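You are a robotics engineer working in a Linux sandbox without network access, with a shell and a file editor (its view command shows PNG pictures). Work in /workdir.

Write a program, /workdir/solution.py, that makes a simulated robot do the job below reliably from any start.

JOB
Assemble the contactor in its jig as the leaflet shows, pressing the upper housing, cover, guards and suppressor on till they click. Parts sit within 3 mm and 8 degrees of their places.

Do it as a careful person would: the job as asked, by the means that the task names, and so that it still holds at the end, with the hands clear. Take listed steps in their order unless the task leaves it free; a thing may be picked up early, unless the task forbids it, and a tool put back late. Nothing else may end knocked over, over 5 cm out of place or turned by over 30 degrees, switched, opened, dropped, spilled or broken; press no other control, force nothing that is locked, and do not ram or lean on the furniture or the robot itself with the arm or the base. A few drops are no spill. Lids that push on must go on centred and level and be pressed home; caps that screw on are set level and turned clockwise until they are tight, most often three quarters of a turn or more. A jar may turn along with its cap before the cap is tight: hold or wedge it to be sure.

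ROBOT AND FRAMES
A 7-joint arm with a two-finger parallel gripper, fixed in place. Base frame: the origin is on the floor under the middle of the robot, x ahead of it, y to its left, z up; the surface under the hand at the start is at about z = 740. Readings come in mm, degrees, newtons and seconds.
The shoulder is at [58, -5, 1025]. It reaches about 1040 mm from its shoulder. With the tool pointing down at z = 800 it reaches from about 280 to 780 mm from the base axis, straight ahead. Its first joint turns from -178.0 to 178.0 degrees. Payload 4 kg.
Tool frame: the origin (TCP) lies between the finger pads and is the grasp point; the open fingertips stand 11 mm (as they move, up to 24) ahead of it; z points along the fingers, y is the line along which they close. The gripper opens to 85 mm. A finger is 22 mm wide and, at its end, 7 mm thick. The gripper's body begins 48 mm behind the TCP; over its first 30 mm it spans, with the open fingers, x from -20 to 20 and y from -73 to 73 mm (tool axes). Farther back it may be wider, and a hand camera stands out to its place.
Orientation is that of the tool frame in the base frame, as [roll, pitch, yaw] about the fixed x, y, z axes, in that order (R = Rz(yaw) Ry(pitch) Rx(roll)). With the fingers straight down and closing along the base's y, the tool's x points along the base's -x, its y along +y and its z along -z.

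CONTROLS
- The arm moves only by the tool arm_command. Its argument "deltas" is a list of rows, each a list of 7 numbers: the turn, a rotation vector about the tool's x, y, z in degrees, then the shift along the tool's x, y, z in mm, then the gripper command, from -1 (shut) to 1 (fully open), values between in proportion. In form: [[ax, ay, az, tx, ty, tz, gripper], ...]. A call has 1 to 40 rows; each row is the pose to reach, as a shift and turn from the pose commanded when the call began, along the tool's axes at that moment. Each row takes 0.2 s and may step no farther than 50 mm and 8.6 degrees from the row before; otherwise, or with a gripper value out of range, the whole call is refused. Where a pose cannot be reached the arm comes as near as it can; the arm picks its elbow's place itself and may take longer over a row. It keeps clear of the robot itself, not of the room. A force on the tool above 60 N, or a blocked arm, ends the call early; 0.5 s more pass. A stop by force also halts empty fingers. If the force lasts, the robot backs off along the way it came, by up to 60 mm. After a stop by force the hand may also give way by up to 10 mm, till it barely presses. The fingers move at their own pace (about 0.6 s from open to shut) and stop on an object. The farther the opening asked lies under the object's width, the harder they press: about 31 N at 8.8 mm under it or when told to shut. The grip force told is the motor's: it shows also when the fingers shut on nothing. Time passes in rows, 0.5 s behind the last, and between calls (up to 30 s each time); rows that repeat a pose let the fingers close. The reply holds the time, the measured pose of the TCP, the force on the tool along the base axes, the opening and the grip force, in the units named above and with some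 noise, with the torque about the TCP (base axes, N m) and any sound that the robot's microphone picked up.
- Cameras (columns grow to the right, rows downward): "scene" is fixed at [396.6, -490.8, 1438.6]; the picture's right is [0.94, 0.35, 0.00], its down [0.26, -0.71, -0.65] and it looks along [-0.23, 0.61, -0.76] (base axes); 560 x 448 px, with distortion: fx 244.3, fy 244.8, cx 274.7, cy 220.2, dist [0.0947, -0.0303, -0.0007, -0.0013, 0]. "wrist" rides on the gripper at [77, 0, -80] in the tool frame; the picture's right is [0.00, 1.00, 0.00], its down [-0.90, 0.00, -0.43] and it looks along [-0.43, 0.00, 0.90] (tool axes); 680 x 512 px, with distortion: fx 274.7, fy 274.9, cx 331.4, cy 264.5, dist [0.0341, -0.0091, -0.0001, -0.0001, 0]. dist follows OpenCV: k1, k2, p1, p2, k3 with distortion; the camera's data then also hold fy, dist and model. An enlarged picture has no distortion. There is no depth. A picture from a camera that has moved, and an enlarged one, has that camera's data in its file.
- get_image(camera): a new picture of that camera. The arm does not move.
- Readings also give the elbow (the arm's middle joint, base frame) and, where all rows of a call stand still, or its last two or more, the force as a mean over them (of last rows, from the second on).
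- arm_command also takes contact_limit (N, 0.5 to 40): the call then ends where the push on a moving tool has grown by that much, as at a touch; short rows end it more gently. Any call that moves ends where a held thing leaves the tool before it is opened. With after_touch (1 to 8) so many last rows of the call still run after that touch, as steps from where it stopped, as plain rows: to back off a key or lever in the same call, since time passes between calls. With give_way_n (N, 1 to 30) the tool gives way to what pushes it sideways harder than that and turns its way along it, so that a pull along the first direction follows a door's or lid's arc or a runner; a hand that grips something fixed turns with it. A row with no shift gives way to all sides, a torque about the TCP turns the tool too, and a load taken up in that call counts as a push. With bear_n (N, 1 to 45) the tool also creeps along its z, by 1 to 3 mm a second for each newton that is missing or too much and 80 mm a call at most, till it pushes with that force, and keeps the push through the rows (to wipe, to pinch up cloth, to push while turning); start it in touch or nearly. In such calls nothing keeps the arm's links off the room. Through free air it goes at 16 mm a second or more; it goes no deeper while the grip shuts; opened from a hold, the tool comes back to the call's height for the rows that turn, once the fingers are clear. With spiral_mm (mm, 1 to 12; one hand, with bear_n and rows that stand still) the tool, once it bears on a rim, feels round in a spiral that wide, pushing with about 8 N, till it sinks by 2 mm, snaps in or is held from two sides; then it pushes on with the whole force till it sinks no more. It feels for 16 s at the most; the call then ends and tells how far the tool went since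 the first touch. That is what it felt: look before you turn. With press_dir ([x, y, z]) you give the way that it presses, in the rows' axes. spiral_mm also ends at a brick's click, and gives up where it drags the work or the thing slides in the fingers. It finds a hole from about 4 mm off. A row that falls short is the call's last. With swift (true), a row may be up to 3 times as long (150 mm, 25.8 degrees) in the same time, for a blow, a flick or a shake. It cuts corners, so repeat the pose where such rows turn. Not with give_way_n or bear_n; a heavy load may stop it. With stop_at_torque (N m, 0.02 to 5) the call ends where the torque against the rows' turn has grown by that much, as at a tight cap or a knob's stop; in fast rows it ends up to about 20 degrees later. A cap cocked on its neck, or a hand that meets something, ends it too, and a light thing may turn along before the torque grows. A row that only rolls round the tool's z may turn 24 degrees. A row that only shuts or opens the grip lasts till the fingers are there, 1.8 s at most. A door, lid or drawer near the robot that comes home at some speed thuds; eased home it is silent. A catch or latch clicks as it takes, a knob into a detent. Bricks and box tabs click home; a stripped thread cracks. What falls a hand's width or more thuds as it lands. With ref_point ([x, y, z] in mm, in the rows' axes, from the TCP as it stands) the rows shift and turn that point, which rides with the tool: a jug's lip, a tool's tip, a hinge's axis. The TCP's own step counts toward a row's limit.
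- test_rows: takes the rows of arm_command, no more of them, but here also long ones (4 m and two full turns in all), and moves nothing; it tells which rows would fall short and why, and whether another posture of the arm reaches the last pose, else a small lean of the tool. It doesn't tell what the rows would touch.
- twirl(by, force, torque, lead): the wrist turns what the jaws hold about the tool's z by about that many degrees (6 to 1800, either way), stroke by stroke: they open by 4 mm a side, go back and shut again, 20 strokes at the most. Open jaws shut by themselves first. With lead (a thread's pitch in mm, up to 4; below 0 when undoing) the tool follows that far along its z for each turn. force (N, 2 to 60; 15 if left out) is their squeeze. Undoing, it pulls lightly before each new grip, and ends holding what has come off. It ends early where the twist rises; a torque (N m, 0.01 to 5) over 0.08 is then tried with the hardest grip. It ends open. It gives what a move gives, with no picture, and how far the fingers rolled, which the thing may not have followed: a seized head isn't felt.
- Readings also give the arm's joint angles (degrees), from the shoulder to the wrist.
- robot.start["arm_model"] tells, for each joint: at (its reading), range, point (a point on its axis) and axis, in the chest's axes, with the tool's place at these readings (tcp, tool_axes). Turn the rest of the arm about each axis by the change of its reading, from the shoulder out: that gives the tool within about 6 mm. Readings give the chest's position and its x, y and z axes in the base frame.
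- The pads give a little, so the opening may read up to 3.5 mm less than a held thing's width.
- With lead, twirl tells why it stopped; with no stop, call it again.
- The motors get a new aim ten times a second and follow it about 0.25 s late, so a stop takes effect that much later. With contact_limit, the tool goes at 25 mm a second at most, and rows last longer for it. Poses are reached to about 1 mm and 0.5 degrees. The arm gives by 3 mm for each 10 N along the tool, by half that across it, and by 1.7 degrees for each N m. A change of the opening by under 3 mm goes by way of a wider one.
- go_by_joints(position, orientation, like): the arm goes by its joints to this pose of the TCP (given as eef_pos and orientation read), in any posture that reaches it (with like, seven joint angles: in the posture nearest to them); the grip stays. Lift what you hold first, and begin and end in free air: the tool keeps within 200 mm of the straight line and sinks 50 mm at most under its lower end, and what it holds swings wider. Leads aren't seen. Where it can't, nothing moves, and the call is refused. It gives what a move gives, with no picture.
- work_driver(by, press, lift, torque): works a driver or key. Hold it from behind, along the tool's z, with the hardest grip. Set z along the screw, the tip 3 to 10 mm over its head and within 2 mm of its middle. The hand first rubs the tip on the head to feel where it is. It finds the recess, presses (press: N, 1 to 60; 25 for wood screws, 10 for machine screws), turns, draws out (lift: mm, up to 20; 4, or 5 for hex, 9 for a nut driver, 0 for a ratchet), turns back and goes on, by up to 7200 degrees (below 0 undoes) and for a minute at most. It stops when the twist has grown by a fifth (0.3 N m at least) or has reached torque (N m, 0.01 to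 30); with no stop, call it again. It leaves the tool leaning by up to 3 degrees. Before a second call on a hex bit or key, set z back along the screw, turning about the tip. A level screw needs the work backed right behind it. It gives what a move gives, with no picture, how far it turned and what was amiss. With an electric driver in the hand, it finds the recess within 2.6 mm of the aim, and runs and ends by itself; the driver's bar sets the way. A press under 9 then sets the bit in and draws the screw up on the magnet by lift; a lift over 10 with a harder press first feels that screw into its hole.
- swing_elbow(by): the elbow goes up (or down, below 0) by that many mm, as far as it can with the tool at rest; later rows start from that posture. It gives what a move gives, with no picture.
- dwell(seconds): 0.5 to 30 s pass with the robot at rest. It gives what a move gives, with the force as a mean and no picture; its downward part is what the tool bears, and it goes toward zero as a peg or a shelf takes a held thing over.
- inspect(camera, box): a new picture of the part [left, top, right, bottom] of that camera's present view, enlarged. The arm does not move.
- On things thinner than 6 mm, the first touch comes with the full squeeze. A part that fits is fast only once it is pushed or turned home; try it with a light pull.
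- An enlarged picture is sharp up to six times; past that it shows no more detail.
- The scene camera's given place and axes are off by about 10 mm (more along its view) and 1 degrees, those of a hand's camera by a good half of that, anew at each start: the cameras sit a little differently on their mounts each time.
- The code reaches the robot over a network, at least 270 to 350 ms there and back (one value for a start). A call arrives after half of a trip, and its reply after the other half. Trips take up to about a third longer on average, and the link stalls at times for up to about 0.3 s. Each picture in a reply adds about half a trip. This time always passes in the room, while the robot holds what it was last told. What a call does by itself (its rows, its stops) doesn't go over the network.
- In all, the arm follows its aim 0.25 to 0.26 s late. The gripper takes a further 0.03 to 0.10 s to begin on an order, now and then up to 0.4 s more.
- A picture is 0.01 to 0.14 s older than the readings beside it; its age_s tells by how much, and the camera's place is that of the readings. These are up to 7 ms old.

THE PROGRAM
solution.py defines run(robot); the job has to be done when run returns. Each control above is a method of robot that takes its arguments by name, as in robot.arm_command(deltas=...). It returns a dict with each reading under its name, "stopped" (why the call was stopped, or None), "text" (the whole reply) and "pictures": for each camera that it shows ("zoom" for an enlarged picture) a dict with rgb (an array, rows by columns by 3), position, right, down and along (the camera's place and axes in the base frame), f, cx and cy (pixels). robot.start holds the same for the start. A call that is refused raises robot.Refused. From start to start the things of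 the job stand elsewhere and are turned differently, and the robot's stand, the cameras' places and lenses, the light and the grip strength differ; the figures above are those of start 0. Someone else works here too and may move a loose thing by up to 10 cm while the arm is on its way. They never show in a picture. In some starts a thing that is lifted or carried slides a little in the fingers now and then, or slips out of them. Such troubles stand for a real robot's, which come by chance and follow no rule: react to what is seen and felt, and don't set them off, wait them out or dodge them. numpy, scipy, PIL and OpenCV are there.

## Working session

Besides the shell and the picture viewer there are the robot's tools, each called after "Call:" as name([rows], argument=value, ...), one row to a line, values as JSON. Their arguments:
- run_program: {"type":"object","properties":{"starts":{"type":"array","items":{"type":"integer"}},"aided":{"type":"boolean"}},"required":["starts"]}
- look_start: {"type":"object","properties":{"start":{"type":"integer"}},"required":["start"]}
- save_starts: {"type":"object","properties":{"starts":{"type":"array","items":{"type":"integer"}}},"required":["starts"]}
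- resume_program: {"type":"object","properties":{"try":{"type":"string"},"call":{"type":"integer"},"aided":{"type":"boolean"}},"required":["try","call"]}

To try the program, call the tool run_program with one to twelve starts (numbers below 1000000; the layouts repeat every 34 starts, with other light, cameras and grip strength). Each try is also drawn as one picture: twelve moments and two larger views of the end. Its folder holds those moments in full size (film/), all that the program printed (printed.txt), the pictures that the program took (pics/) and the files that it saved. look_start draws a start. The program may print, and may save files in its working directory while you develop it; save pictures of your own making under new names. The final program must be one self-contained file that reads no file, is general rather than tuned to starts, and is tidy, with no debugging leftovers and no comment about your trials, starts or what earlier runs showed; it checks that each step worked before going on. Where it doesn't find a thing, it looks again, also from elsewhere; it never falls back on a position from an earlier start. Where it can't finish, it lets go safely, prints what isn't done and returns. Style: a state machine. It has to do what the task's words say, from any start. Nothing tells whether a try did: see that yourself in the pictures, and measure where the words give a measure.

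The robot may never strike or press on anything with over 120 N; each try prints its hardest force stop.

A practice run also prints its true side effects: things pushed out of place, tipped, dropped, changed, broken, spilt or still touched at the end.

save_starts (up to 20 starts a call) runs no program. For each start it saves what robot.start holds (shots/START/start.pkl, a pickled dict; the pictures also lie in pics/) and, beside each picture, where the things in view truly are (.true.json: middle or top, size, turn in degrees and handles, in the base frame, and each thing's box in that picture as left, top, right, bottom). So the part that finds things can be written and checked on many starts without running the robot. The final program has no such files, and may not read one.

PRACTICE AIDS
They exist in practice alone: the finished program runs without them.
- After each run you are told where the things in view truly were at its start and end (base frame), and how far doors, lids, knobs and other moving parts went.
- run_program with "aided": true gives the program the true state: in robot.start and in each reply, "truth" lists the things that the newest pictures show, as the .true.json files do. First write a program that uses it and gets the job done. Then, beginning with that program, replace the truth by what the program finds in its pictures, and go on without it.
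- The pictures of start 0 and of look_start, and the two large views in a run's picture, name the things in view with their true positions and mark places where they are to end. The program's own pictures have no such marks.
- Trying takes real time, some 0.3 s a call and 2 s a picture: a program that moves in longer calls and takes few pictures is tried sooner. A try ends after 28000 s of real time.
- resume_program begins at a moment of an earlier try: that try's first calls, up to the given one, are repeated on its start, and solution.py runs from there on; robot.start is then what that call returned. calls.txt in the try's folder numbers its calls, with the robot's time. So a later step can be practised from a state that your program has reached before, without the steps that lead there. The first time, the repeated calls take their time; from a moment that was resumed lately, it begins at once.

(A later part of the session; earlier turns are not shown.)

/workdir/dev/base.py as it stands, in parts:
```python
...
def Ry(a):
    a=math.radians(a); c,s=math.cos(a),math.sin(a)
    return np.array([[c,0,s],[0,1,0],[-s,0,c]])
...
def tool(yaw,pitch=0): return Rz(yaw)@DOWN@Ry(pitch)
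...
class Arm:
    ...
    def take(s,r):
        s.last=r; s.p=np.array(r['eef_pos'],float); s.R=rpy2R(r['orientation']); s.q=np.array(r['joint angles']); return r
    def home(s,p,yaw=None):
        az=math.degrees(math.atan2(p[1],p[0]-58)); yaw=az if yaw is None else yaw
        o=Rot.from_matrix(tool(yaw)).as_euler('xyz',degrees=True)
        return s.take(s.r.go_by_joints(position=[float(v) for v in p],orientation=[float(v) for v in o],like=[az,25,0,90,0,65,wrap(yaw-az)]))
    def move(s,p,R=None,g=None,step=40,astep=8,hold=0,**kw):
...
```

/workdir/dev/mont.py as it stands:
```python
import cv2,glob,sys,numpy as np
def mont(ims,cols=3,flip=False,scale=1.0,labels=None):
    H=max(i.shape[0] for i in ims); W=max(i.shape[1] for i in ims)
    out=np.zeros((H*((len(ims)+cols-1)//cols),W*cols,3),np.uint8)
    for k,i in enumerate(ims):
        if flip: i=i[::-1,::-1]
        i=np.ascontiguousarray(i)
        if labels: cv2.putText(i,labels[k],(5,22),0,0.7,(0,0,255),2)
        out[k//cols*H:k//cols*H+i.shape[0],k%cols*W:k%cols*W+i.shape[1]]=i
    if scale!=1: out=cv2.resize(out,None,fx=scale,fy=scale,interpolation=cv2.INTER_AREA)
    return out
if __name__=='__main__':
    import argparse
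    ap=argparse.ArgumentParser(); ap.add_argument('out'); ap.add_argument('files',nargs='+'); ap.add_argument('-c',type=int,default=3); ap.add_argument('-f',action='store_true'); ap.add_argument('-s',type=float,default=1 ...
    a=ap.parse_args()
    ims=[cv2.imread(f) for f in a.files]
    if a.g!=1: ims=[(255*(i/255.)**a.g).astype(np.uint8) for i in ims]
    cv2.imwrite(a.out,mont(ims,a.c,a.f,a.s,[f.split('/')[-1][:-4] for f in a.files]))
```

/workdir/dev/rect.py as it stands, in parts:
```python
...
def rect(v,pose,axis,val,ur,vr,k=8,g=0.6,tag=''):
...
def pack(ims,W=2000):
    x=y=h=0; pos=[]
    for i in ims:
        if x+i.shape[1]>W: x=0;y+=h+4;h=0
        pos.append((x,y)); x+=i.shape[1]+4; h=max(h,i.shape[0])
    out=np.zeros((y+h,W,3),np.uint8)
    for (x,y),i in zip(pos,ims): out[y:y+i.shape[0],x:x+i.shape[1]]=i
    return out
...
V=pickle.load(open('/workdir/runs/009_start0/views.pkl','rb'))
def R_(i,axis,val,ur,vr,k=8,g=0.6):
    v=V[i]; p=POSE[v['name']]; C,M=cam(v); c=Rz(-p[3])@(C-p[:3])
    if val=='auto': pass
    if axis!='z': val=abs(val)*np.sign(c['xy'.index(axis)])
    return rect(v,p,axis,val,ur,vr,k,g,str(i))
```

View /workdir/pics/m.png

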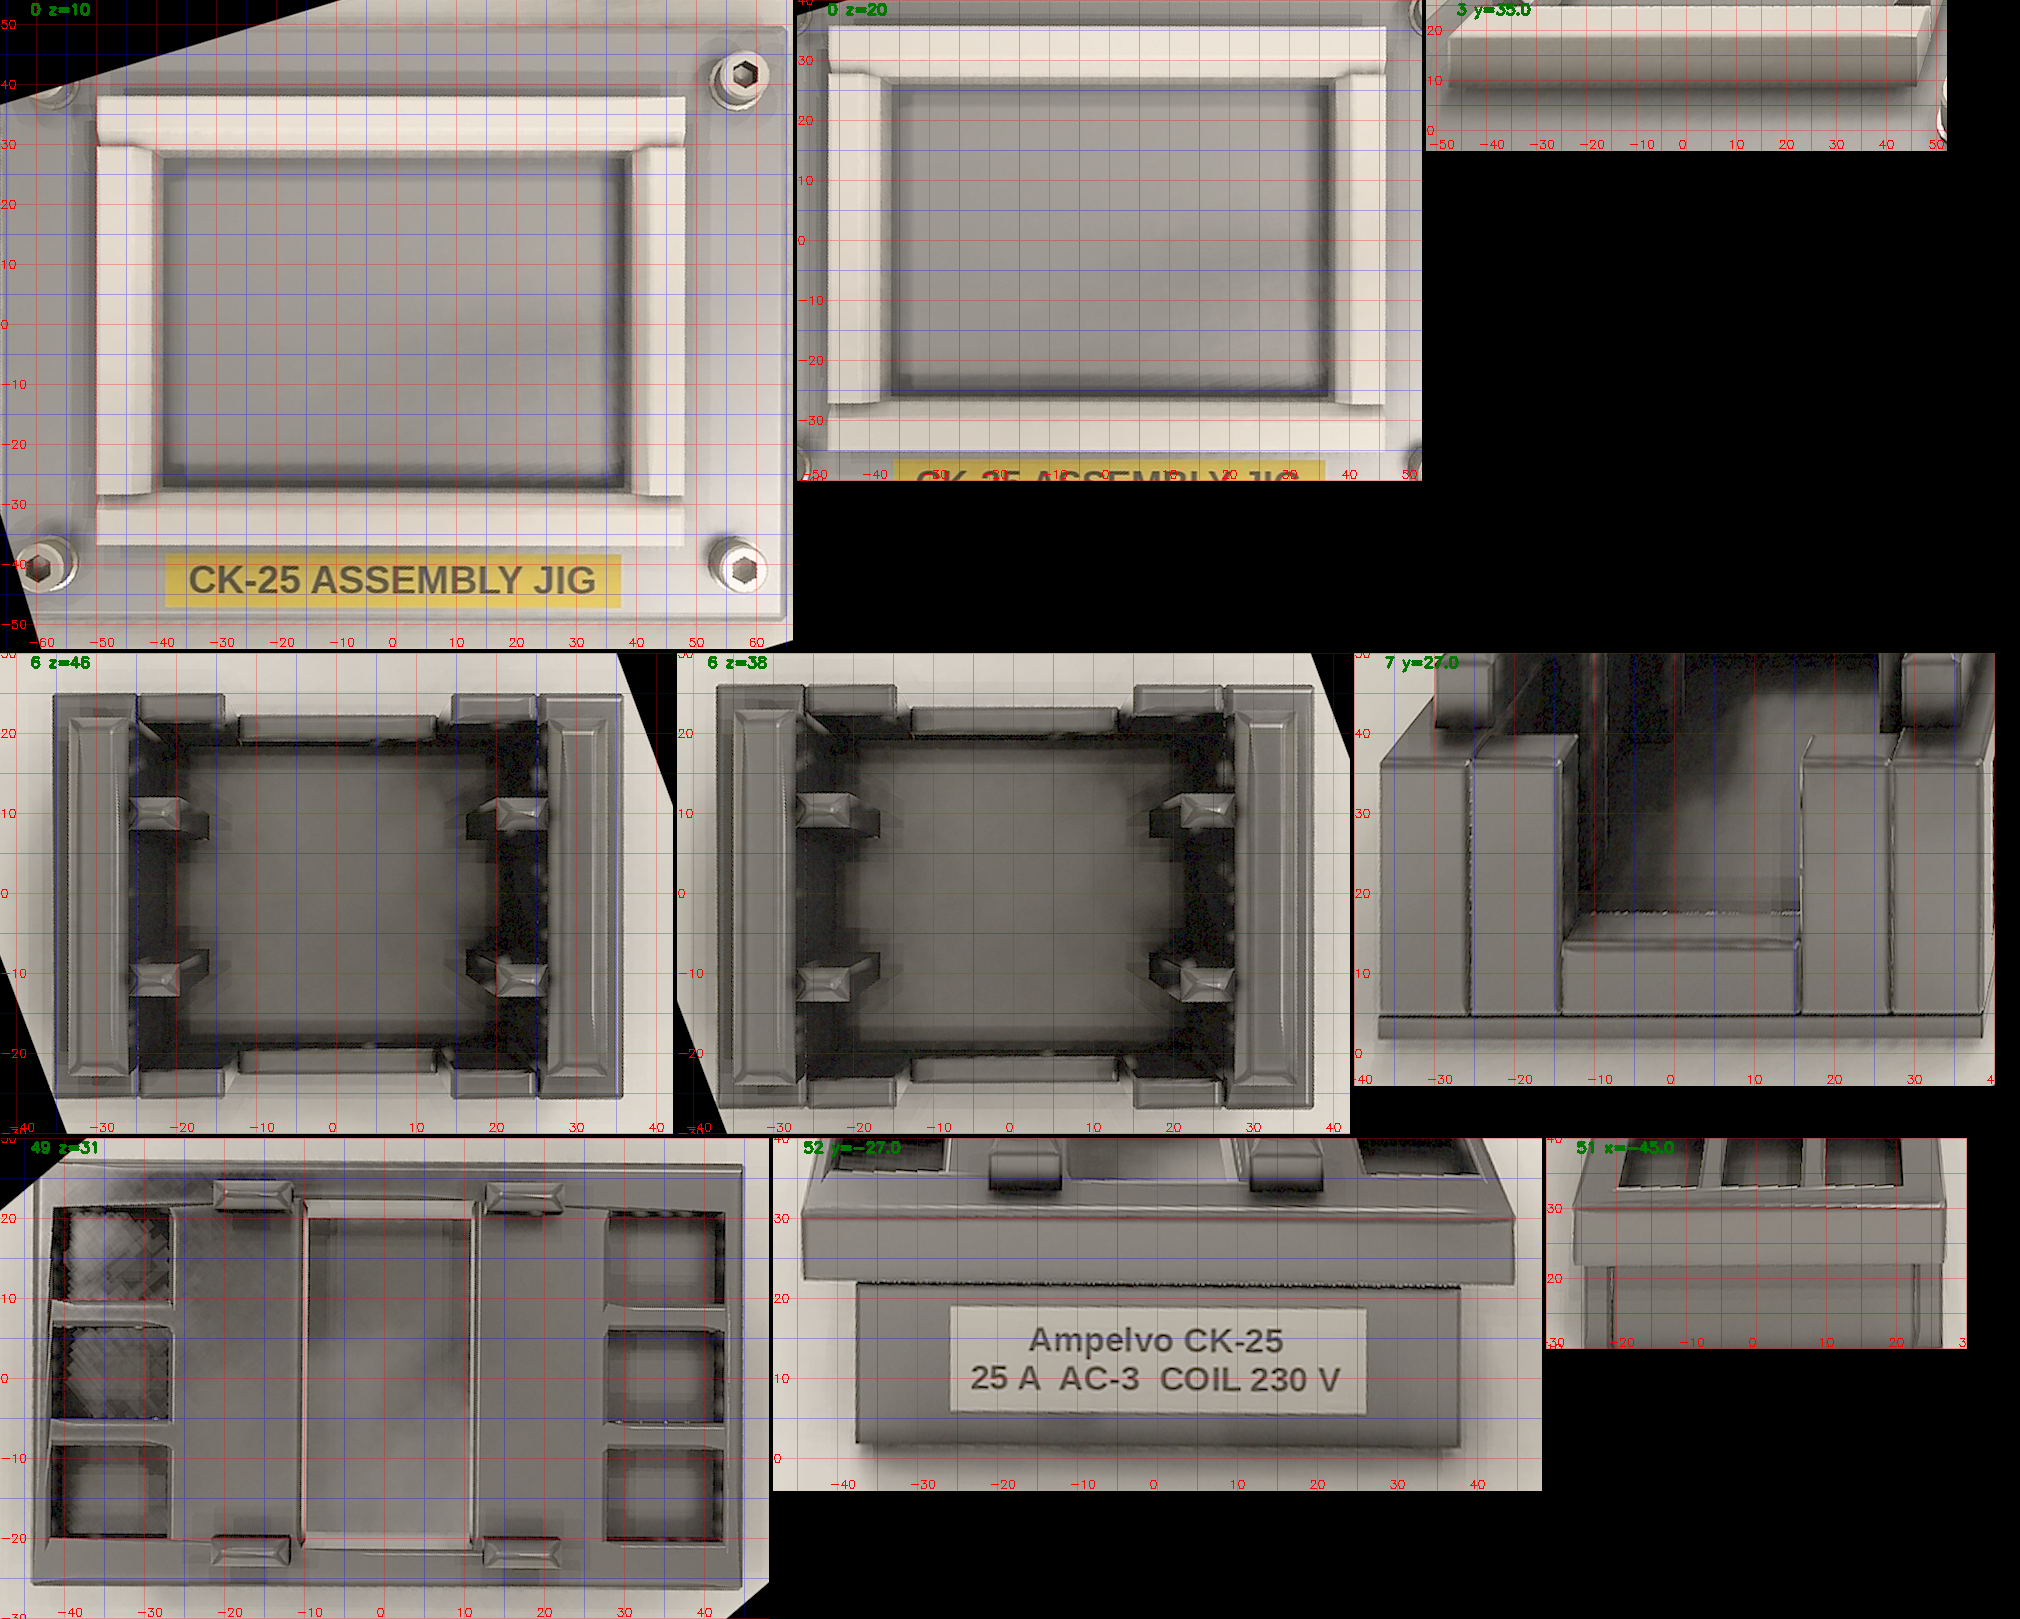

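```bash
cd /workdir; cat > dev/t1.py <<'EOF'
from rect import *
ims=[R_(9,'z',30,(-30,30),(-12,12),8,.8),R_(8,'z',30,(-30,30),(-12,12),1,.8)]
V[8]['name']='core'
ims=[R_(9,'z',30,(-30,30),(-12,12),8,.8),R_(8,'y',8,(-30,30),(-4,34),8,.8),R_(13,'z',19,(-21,21),(-22,22),8,1.3),R_(15,'y',19,(-21,21),(-4,26),8,1),R_(19,'z',13,(-18,18),(-18,18),8,1.3),
R_(25,'z',33,(-29,29),(-24,24),8,1),R_(27,'y',8,(-29,29),(-4,36),8,1),R_(28,'x',9,(-24,24),(-4,36),8,1),
R_(31,'z',15,(-18,18),(-9,9),12,1),R_(34,'y',5.5,(-18,18),(-3,20),12,1),R_(43,'z',8,(-20,20),(-14,14),12,1),R_(37,'z',22,(-20,20),(-8,8),12,1),R_(40,'y',4,(-20,20),(-3,25),12,1),
R_(55,'z',30,(-28,28),(-30,30),7,1),R_(57,'x',25,(-30,30),(-3,33),7,1),R_(59,'z',18,(-13,13),(-30,30),7,1),R_(61,'x',9,(-30,30),(-3,22),7,1),R_(63,'z',20,(-17,17),(-12,12),8,1),R_(65,'y',8,(-17,17),(-3,23),8,1),R_(53,'y',27,(-48,48),(-4,40),3,.45),R_(53,'x',45,(-48,48),(-4,40),3,.45)]
cv2.imwrite('pics/m.png',pack(ims,2020))
EOF
python3 dev/t1.py
```

```text
(no output)
```

View /workdir/pics/m.png

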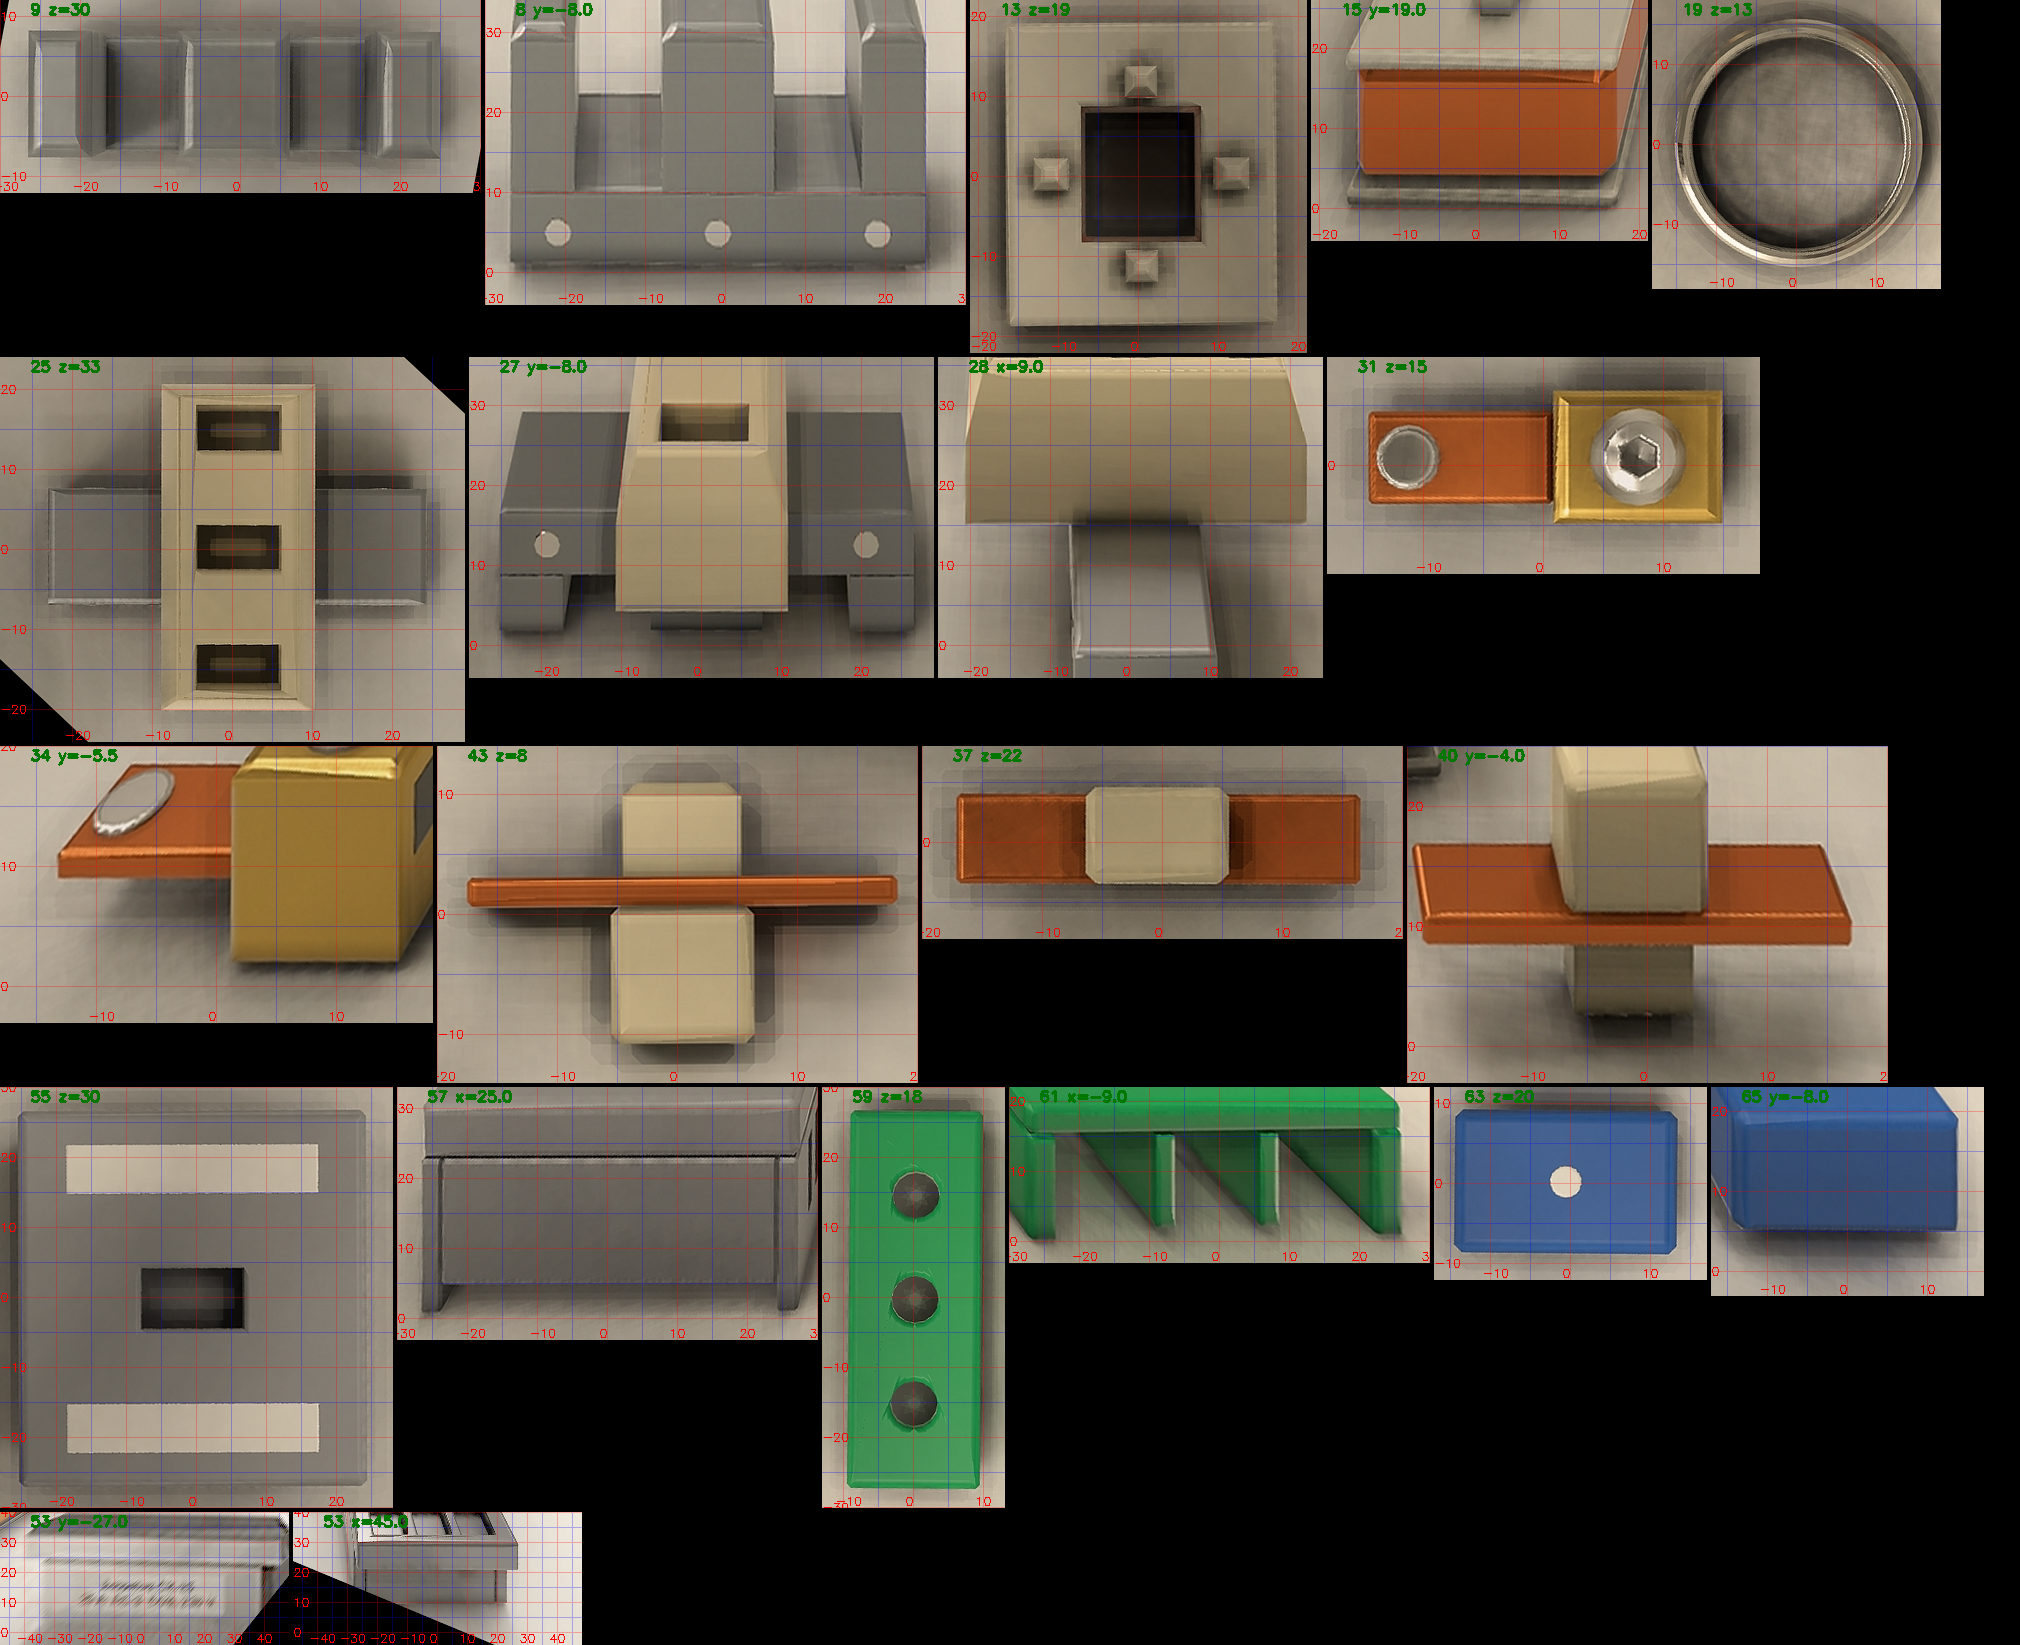

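```bash
cd /workdir
cat > dev/t1.py <<'EOF'
from rect import *
import json
out=[];ims=[]
for s in range(20):
    d=pickle.load(open(f'shots/{s}/start.pkl','rb')); w=d['pictures']['wrist']
    k=1.0
    X,Y=np.meshgrid(np.arange(1000,200,-k),np.arange(650,-650,-k),indexing='ij')
    P=np.stack([X,Y,X*0+745],-1).reshape(-1,3)
    M=np.array([w['right'],w['down'],w['along']]).T
    Q=(P-w['position'])@M; x=Q[:,:2]/Q[:,2:]; r2=np.minimum((x**2).sum(1,keepdims=True),3); x=x*(1+w['dist'][0]*r2+w['dist'][1]*r2**2)
    uv=(x*w['f']+[w['cx'],w['cy']]).astype(np.float32).reshape(X.shape+(2,))
    im=cv2.remap(w['rgb'][...,::-1].copy(),uv[...,0],uv[...,1],cv2.INTER_LINEAR)
    T={}
    for c in ('scene','wrist'):
        for t in json.load(open(f'shots/{s}/pics/000_{c}.true.json'))['things']: cv2.circle(im,(int(650-t['centre'][1]),int(1000-t['centre'][0])),8,(255,0,255),2)
    cv2.circle(im,(650,1000-58),727,(0,0,255),2)
    ims.append(im)
cv2.imwrite('pics/m.png',mont(ims,4,scale=0.39,labels=[str(i) for i in range(20)]))
V=pickle.load(open('runs/010_start0/views.pkl','rb')); ims=[]
for v in V[-6:-2]:
    v=dict(v,eef_pos=[0,0,0],orientation=[0,0,0])
    if v['w']>40: ims.append(rect(v,np.zeros(4),'y',v['w']/2,(-16,16),(-35,28),7,.45,str(v['w'])))
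    ims.append(rect(v,np.zeros(4),'x',11,(-10,70),(-55,28),5,.45,str(v['w'])))
cv2.imwrite('pics/m1.png',pack(ims,2100))
EOF
python3 dev/t1.py
```

```text
(no output)
```

View /workdir/pics/m.png

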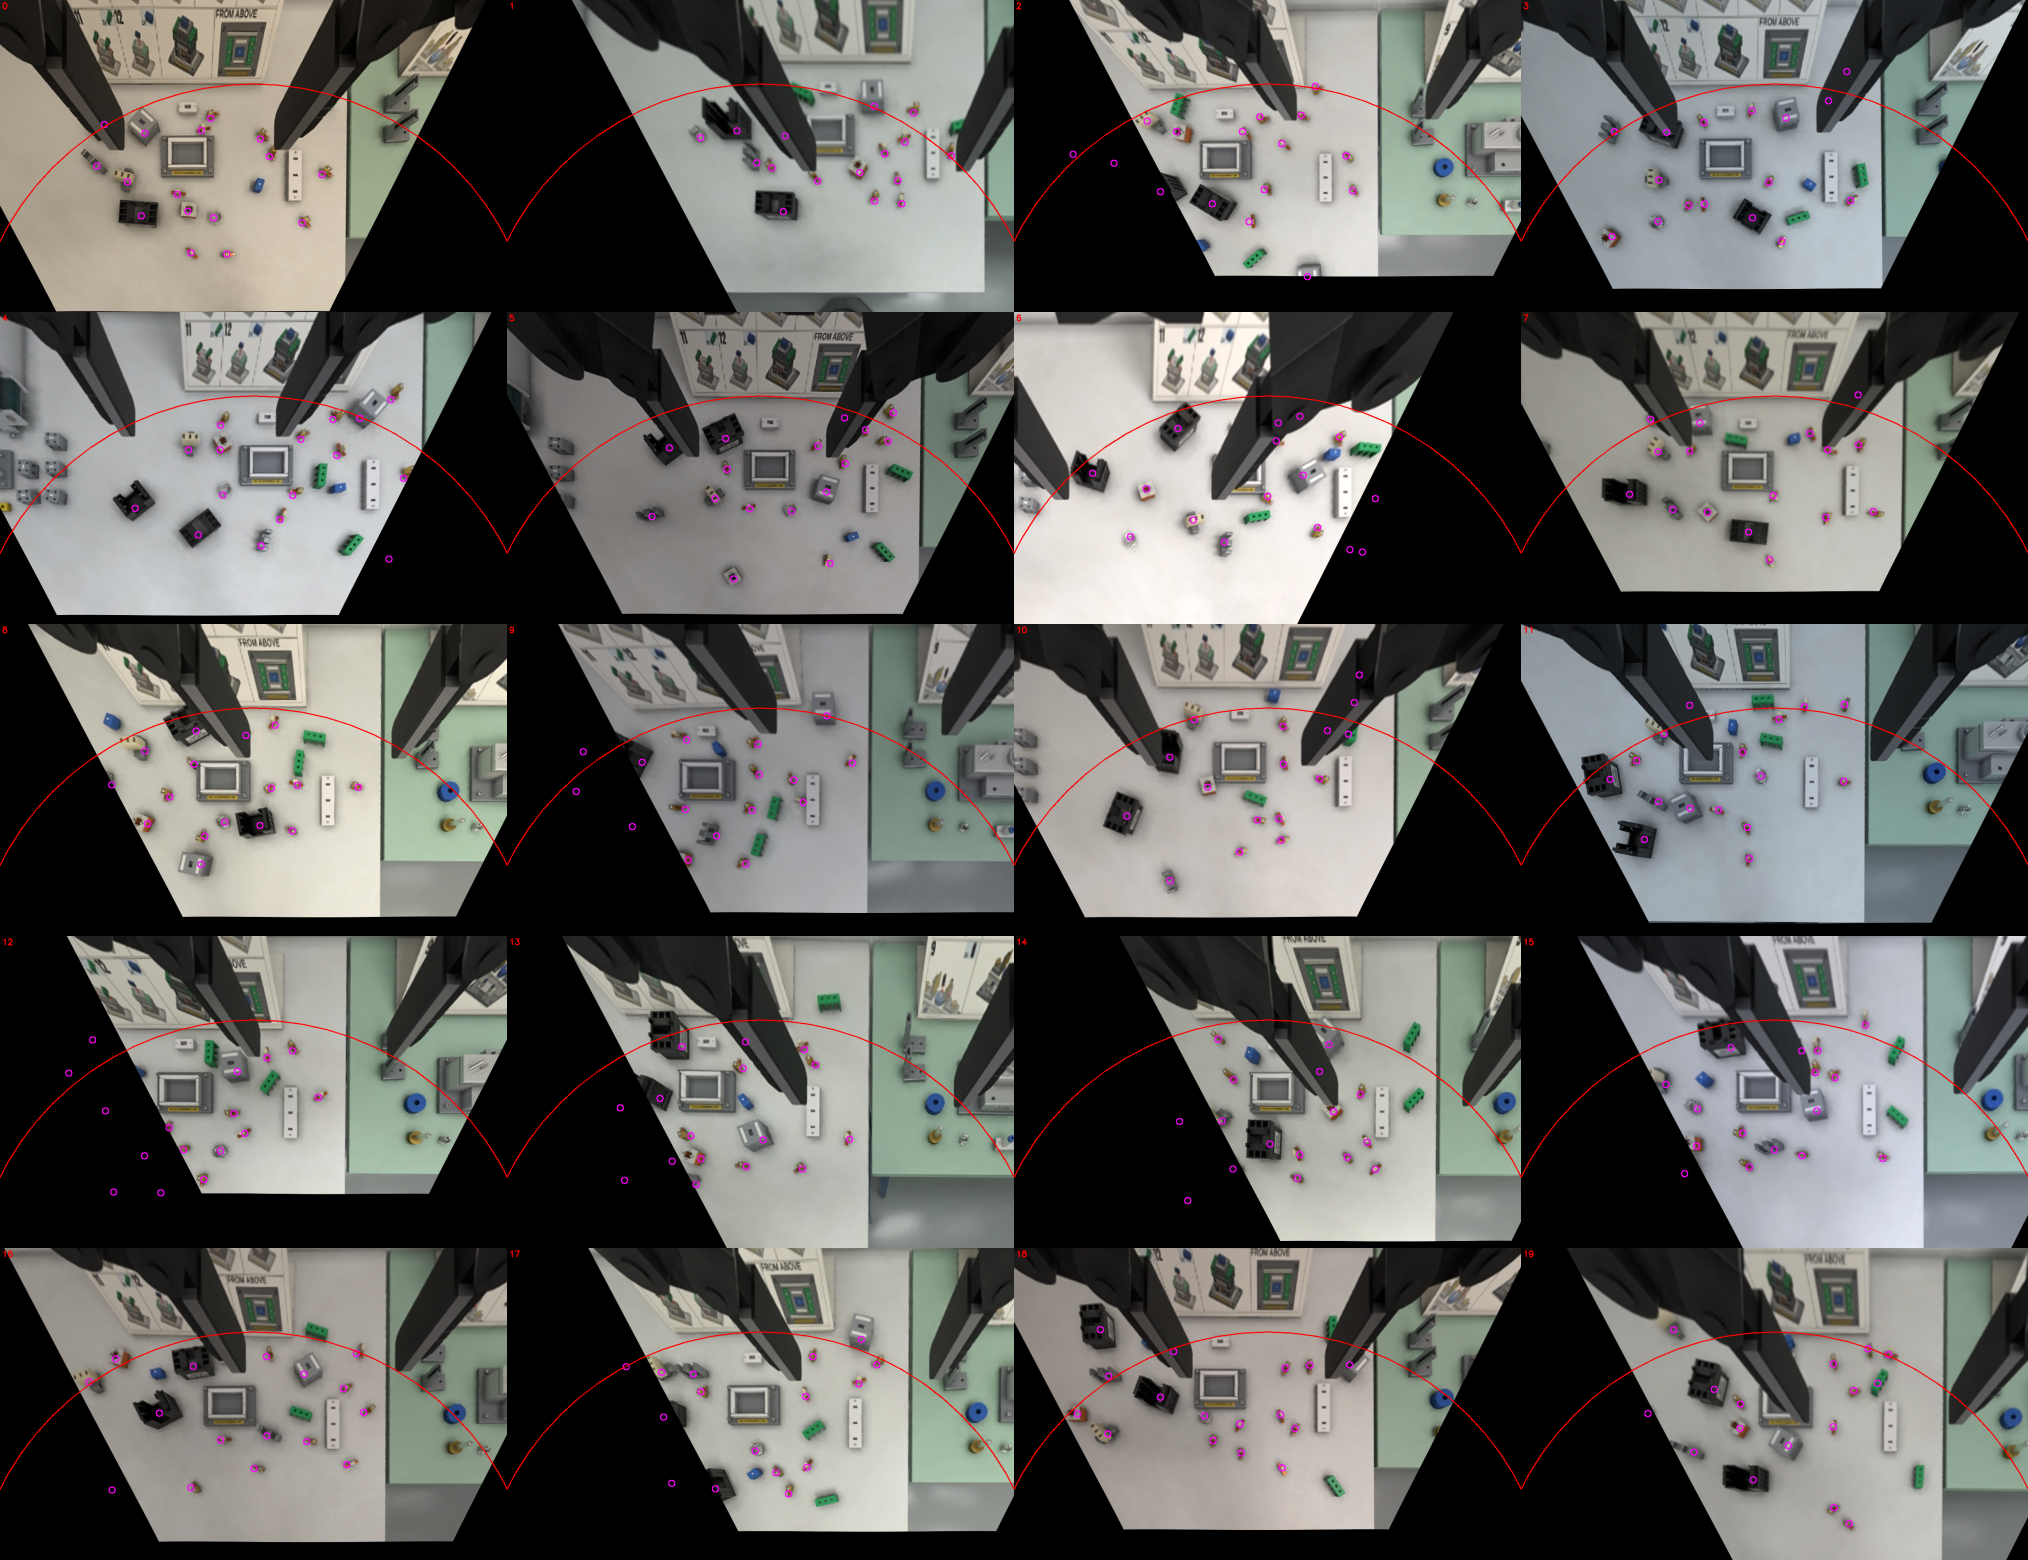

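View /workdir/pics/m1.png

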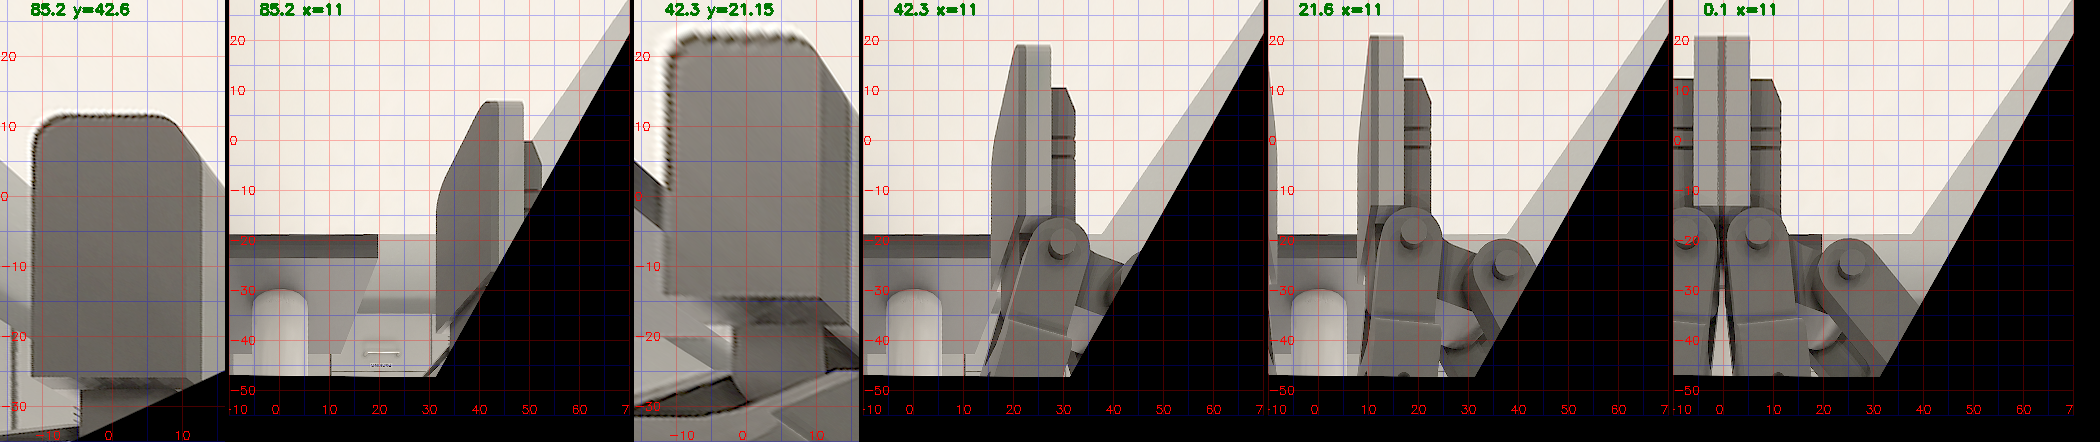

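```bash
cd /workdir; cat dev/base.py > solution.py; cat >> solution.py <<'EOF'
CAM=np.array([77,0,-80.2])
def snap(a,robot,box,out,name):
    a.take(robot.dwell(seconds=0.5))
    q=robot.inspect(camera='wrist',box=box)
    out.append(dict(q['pictures']['zoom'],eef_pos=list(a.p),orientation=a.last['orientation'],name=name,truth=q.get('truth')))
    return out[-1]
def run(robot):
    a=Arm(robot); out=[]
    a.home([560,0,1050])
    a.move([560,0,1080],tool(0,20))
    z=snap(a,robot,[60,60,620,380],out,'first')
    im=z['rgb'].astype(np.float32); im/=np.percentile(im.reshape(-1,3),70,axis=0)
    m=((im[...,2]<0.55*im[...,1])&(im[...,1]>0.8*im[...,0])&(im[...,1]<1.05*im[...,0])).astype(np.uint8)
    m=cv2.morphologyEx(m,cv2.MORPH_CLOSE,np.ones((3,5),np.uint8))
    n,l,st,c=cv2.connectedComponentsWithStats(m)
    M=np.array([z['right'],z['down'],z['along']]).T
    best=None
    for i in range(1,n):
        d=M@[(c[i,0]-z['cx'])/z['f'],(c[i,1]-z['cy'])/z['f'],1]; W=z['position']+d*(750-z['position'][2])/d[2]
        if 500<W[0]<680 and abs(W[1])<260 and (best is None or st[i,2]>best[0]): best=(st[i,2],W)
    J=best[1]+[42.6,0,0]; print(J)
    az=math.degrees(math.atan2(J[1],J[0]-58))
    for yaw,tilt,off,dist in ((0,0,25,230),(-80,0,5,230),(-150,0,5,230),(-90,20,0,330),(80,0,5,230),(150,0,5,230),(0,25,0,230)):
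        R=tool(yaw+az,tilt); d=R@Ry(off)@[-.43,0,.903]
        a.move(J-dist*d-R@CAM,R)
        h=140/dist*275/2; cy=264-275*math.tan(math.radians(off))
        snap(a,robot,[int(331-h*1.33),int(cy-h),int(331+h*1.33),int(cy+h)],out,'jig')
    for i,dx in enumerate((-250,-50,150)):
        for dy in (-280,0,280)[::1 if i%2==0 else -1]:
            P=np.array([J[0]+dx,J[1]+dy,740]); R=tool(0,25)
            C=P+[0,0,330]
            r=np.hypot(C[0]-58,C[1])
            if r>760: C[:2]=[58,0]+(C[:2]-[58,0])*760/r
            a.move(C-R@CAM,R)
            q=(P-C)@R@Rot.from_euler('xyz',[-25.48,0,90],degrees=True).as_matrix(); u,v=q[:2]/q[2]*275+[331,264]
            snap(a,robot,[int(u-170),int(v-128),int(u+170),int(v+128)],out,'survey')
    a.move([450,0,1050],tool(60))
    s=robot.start['pictures']['scene']; q=(a.p+[0,0,60]-s['position'])@np.array([s['right'],s['down'],s['along']]).T; u,v=q[:2]/q[2]*s['f']+[s['cx'],s['cy']]
    q=robot.inspect(camera='scene',box=[int(u-65),int(v-52),int(u+65),int(v+52)])
    out.append(dict(q['pictures']['zoom'],eef_pos=list(a.p),orientation=a.last['orientation'],name='scene'))
    pickle.dump(out,open('views.pkl','wb'))
EOF
```

```text
(no output)
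```

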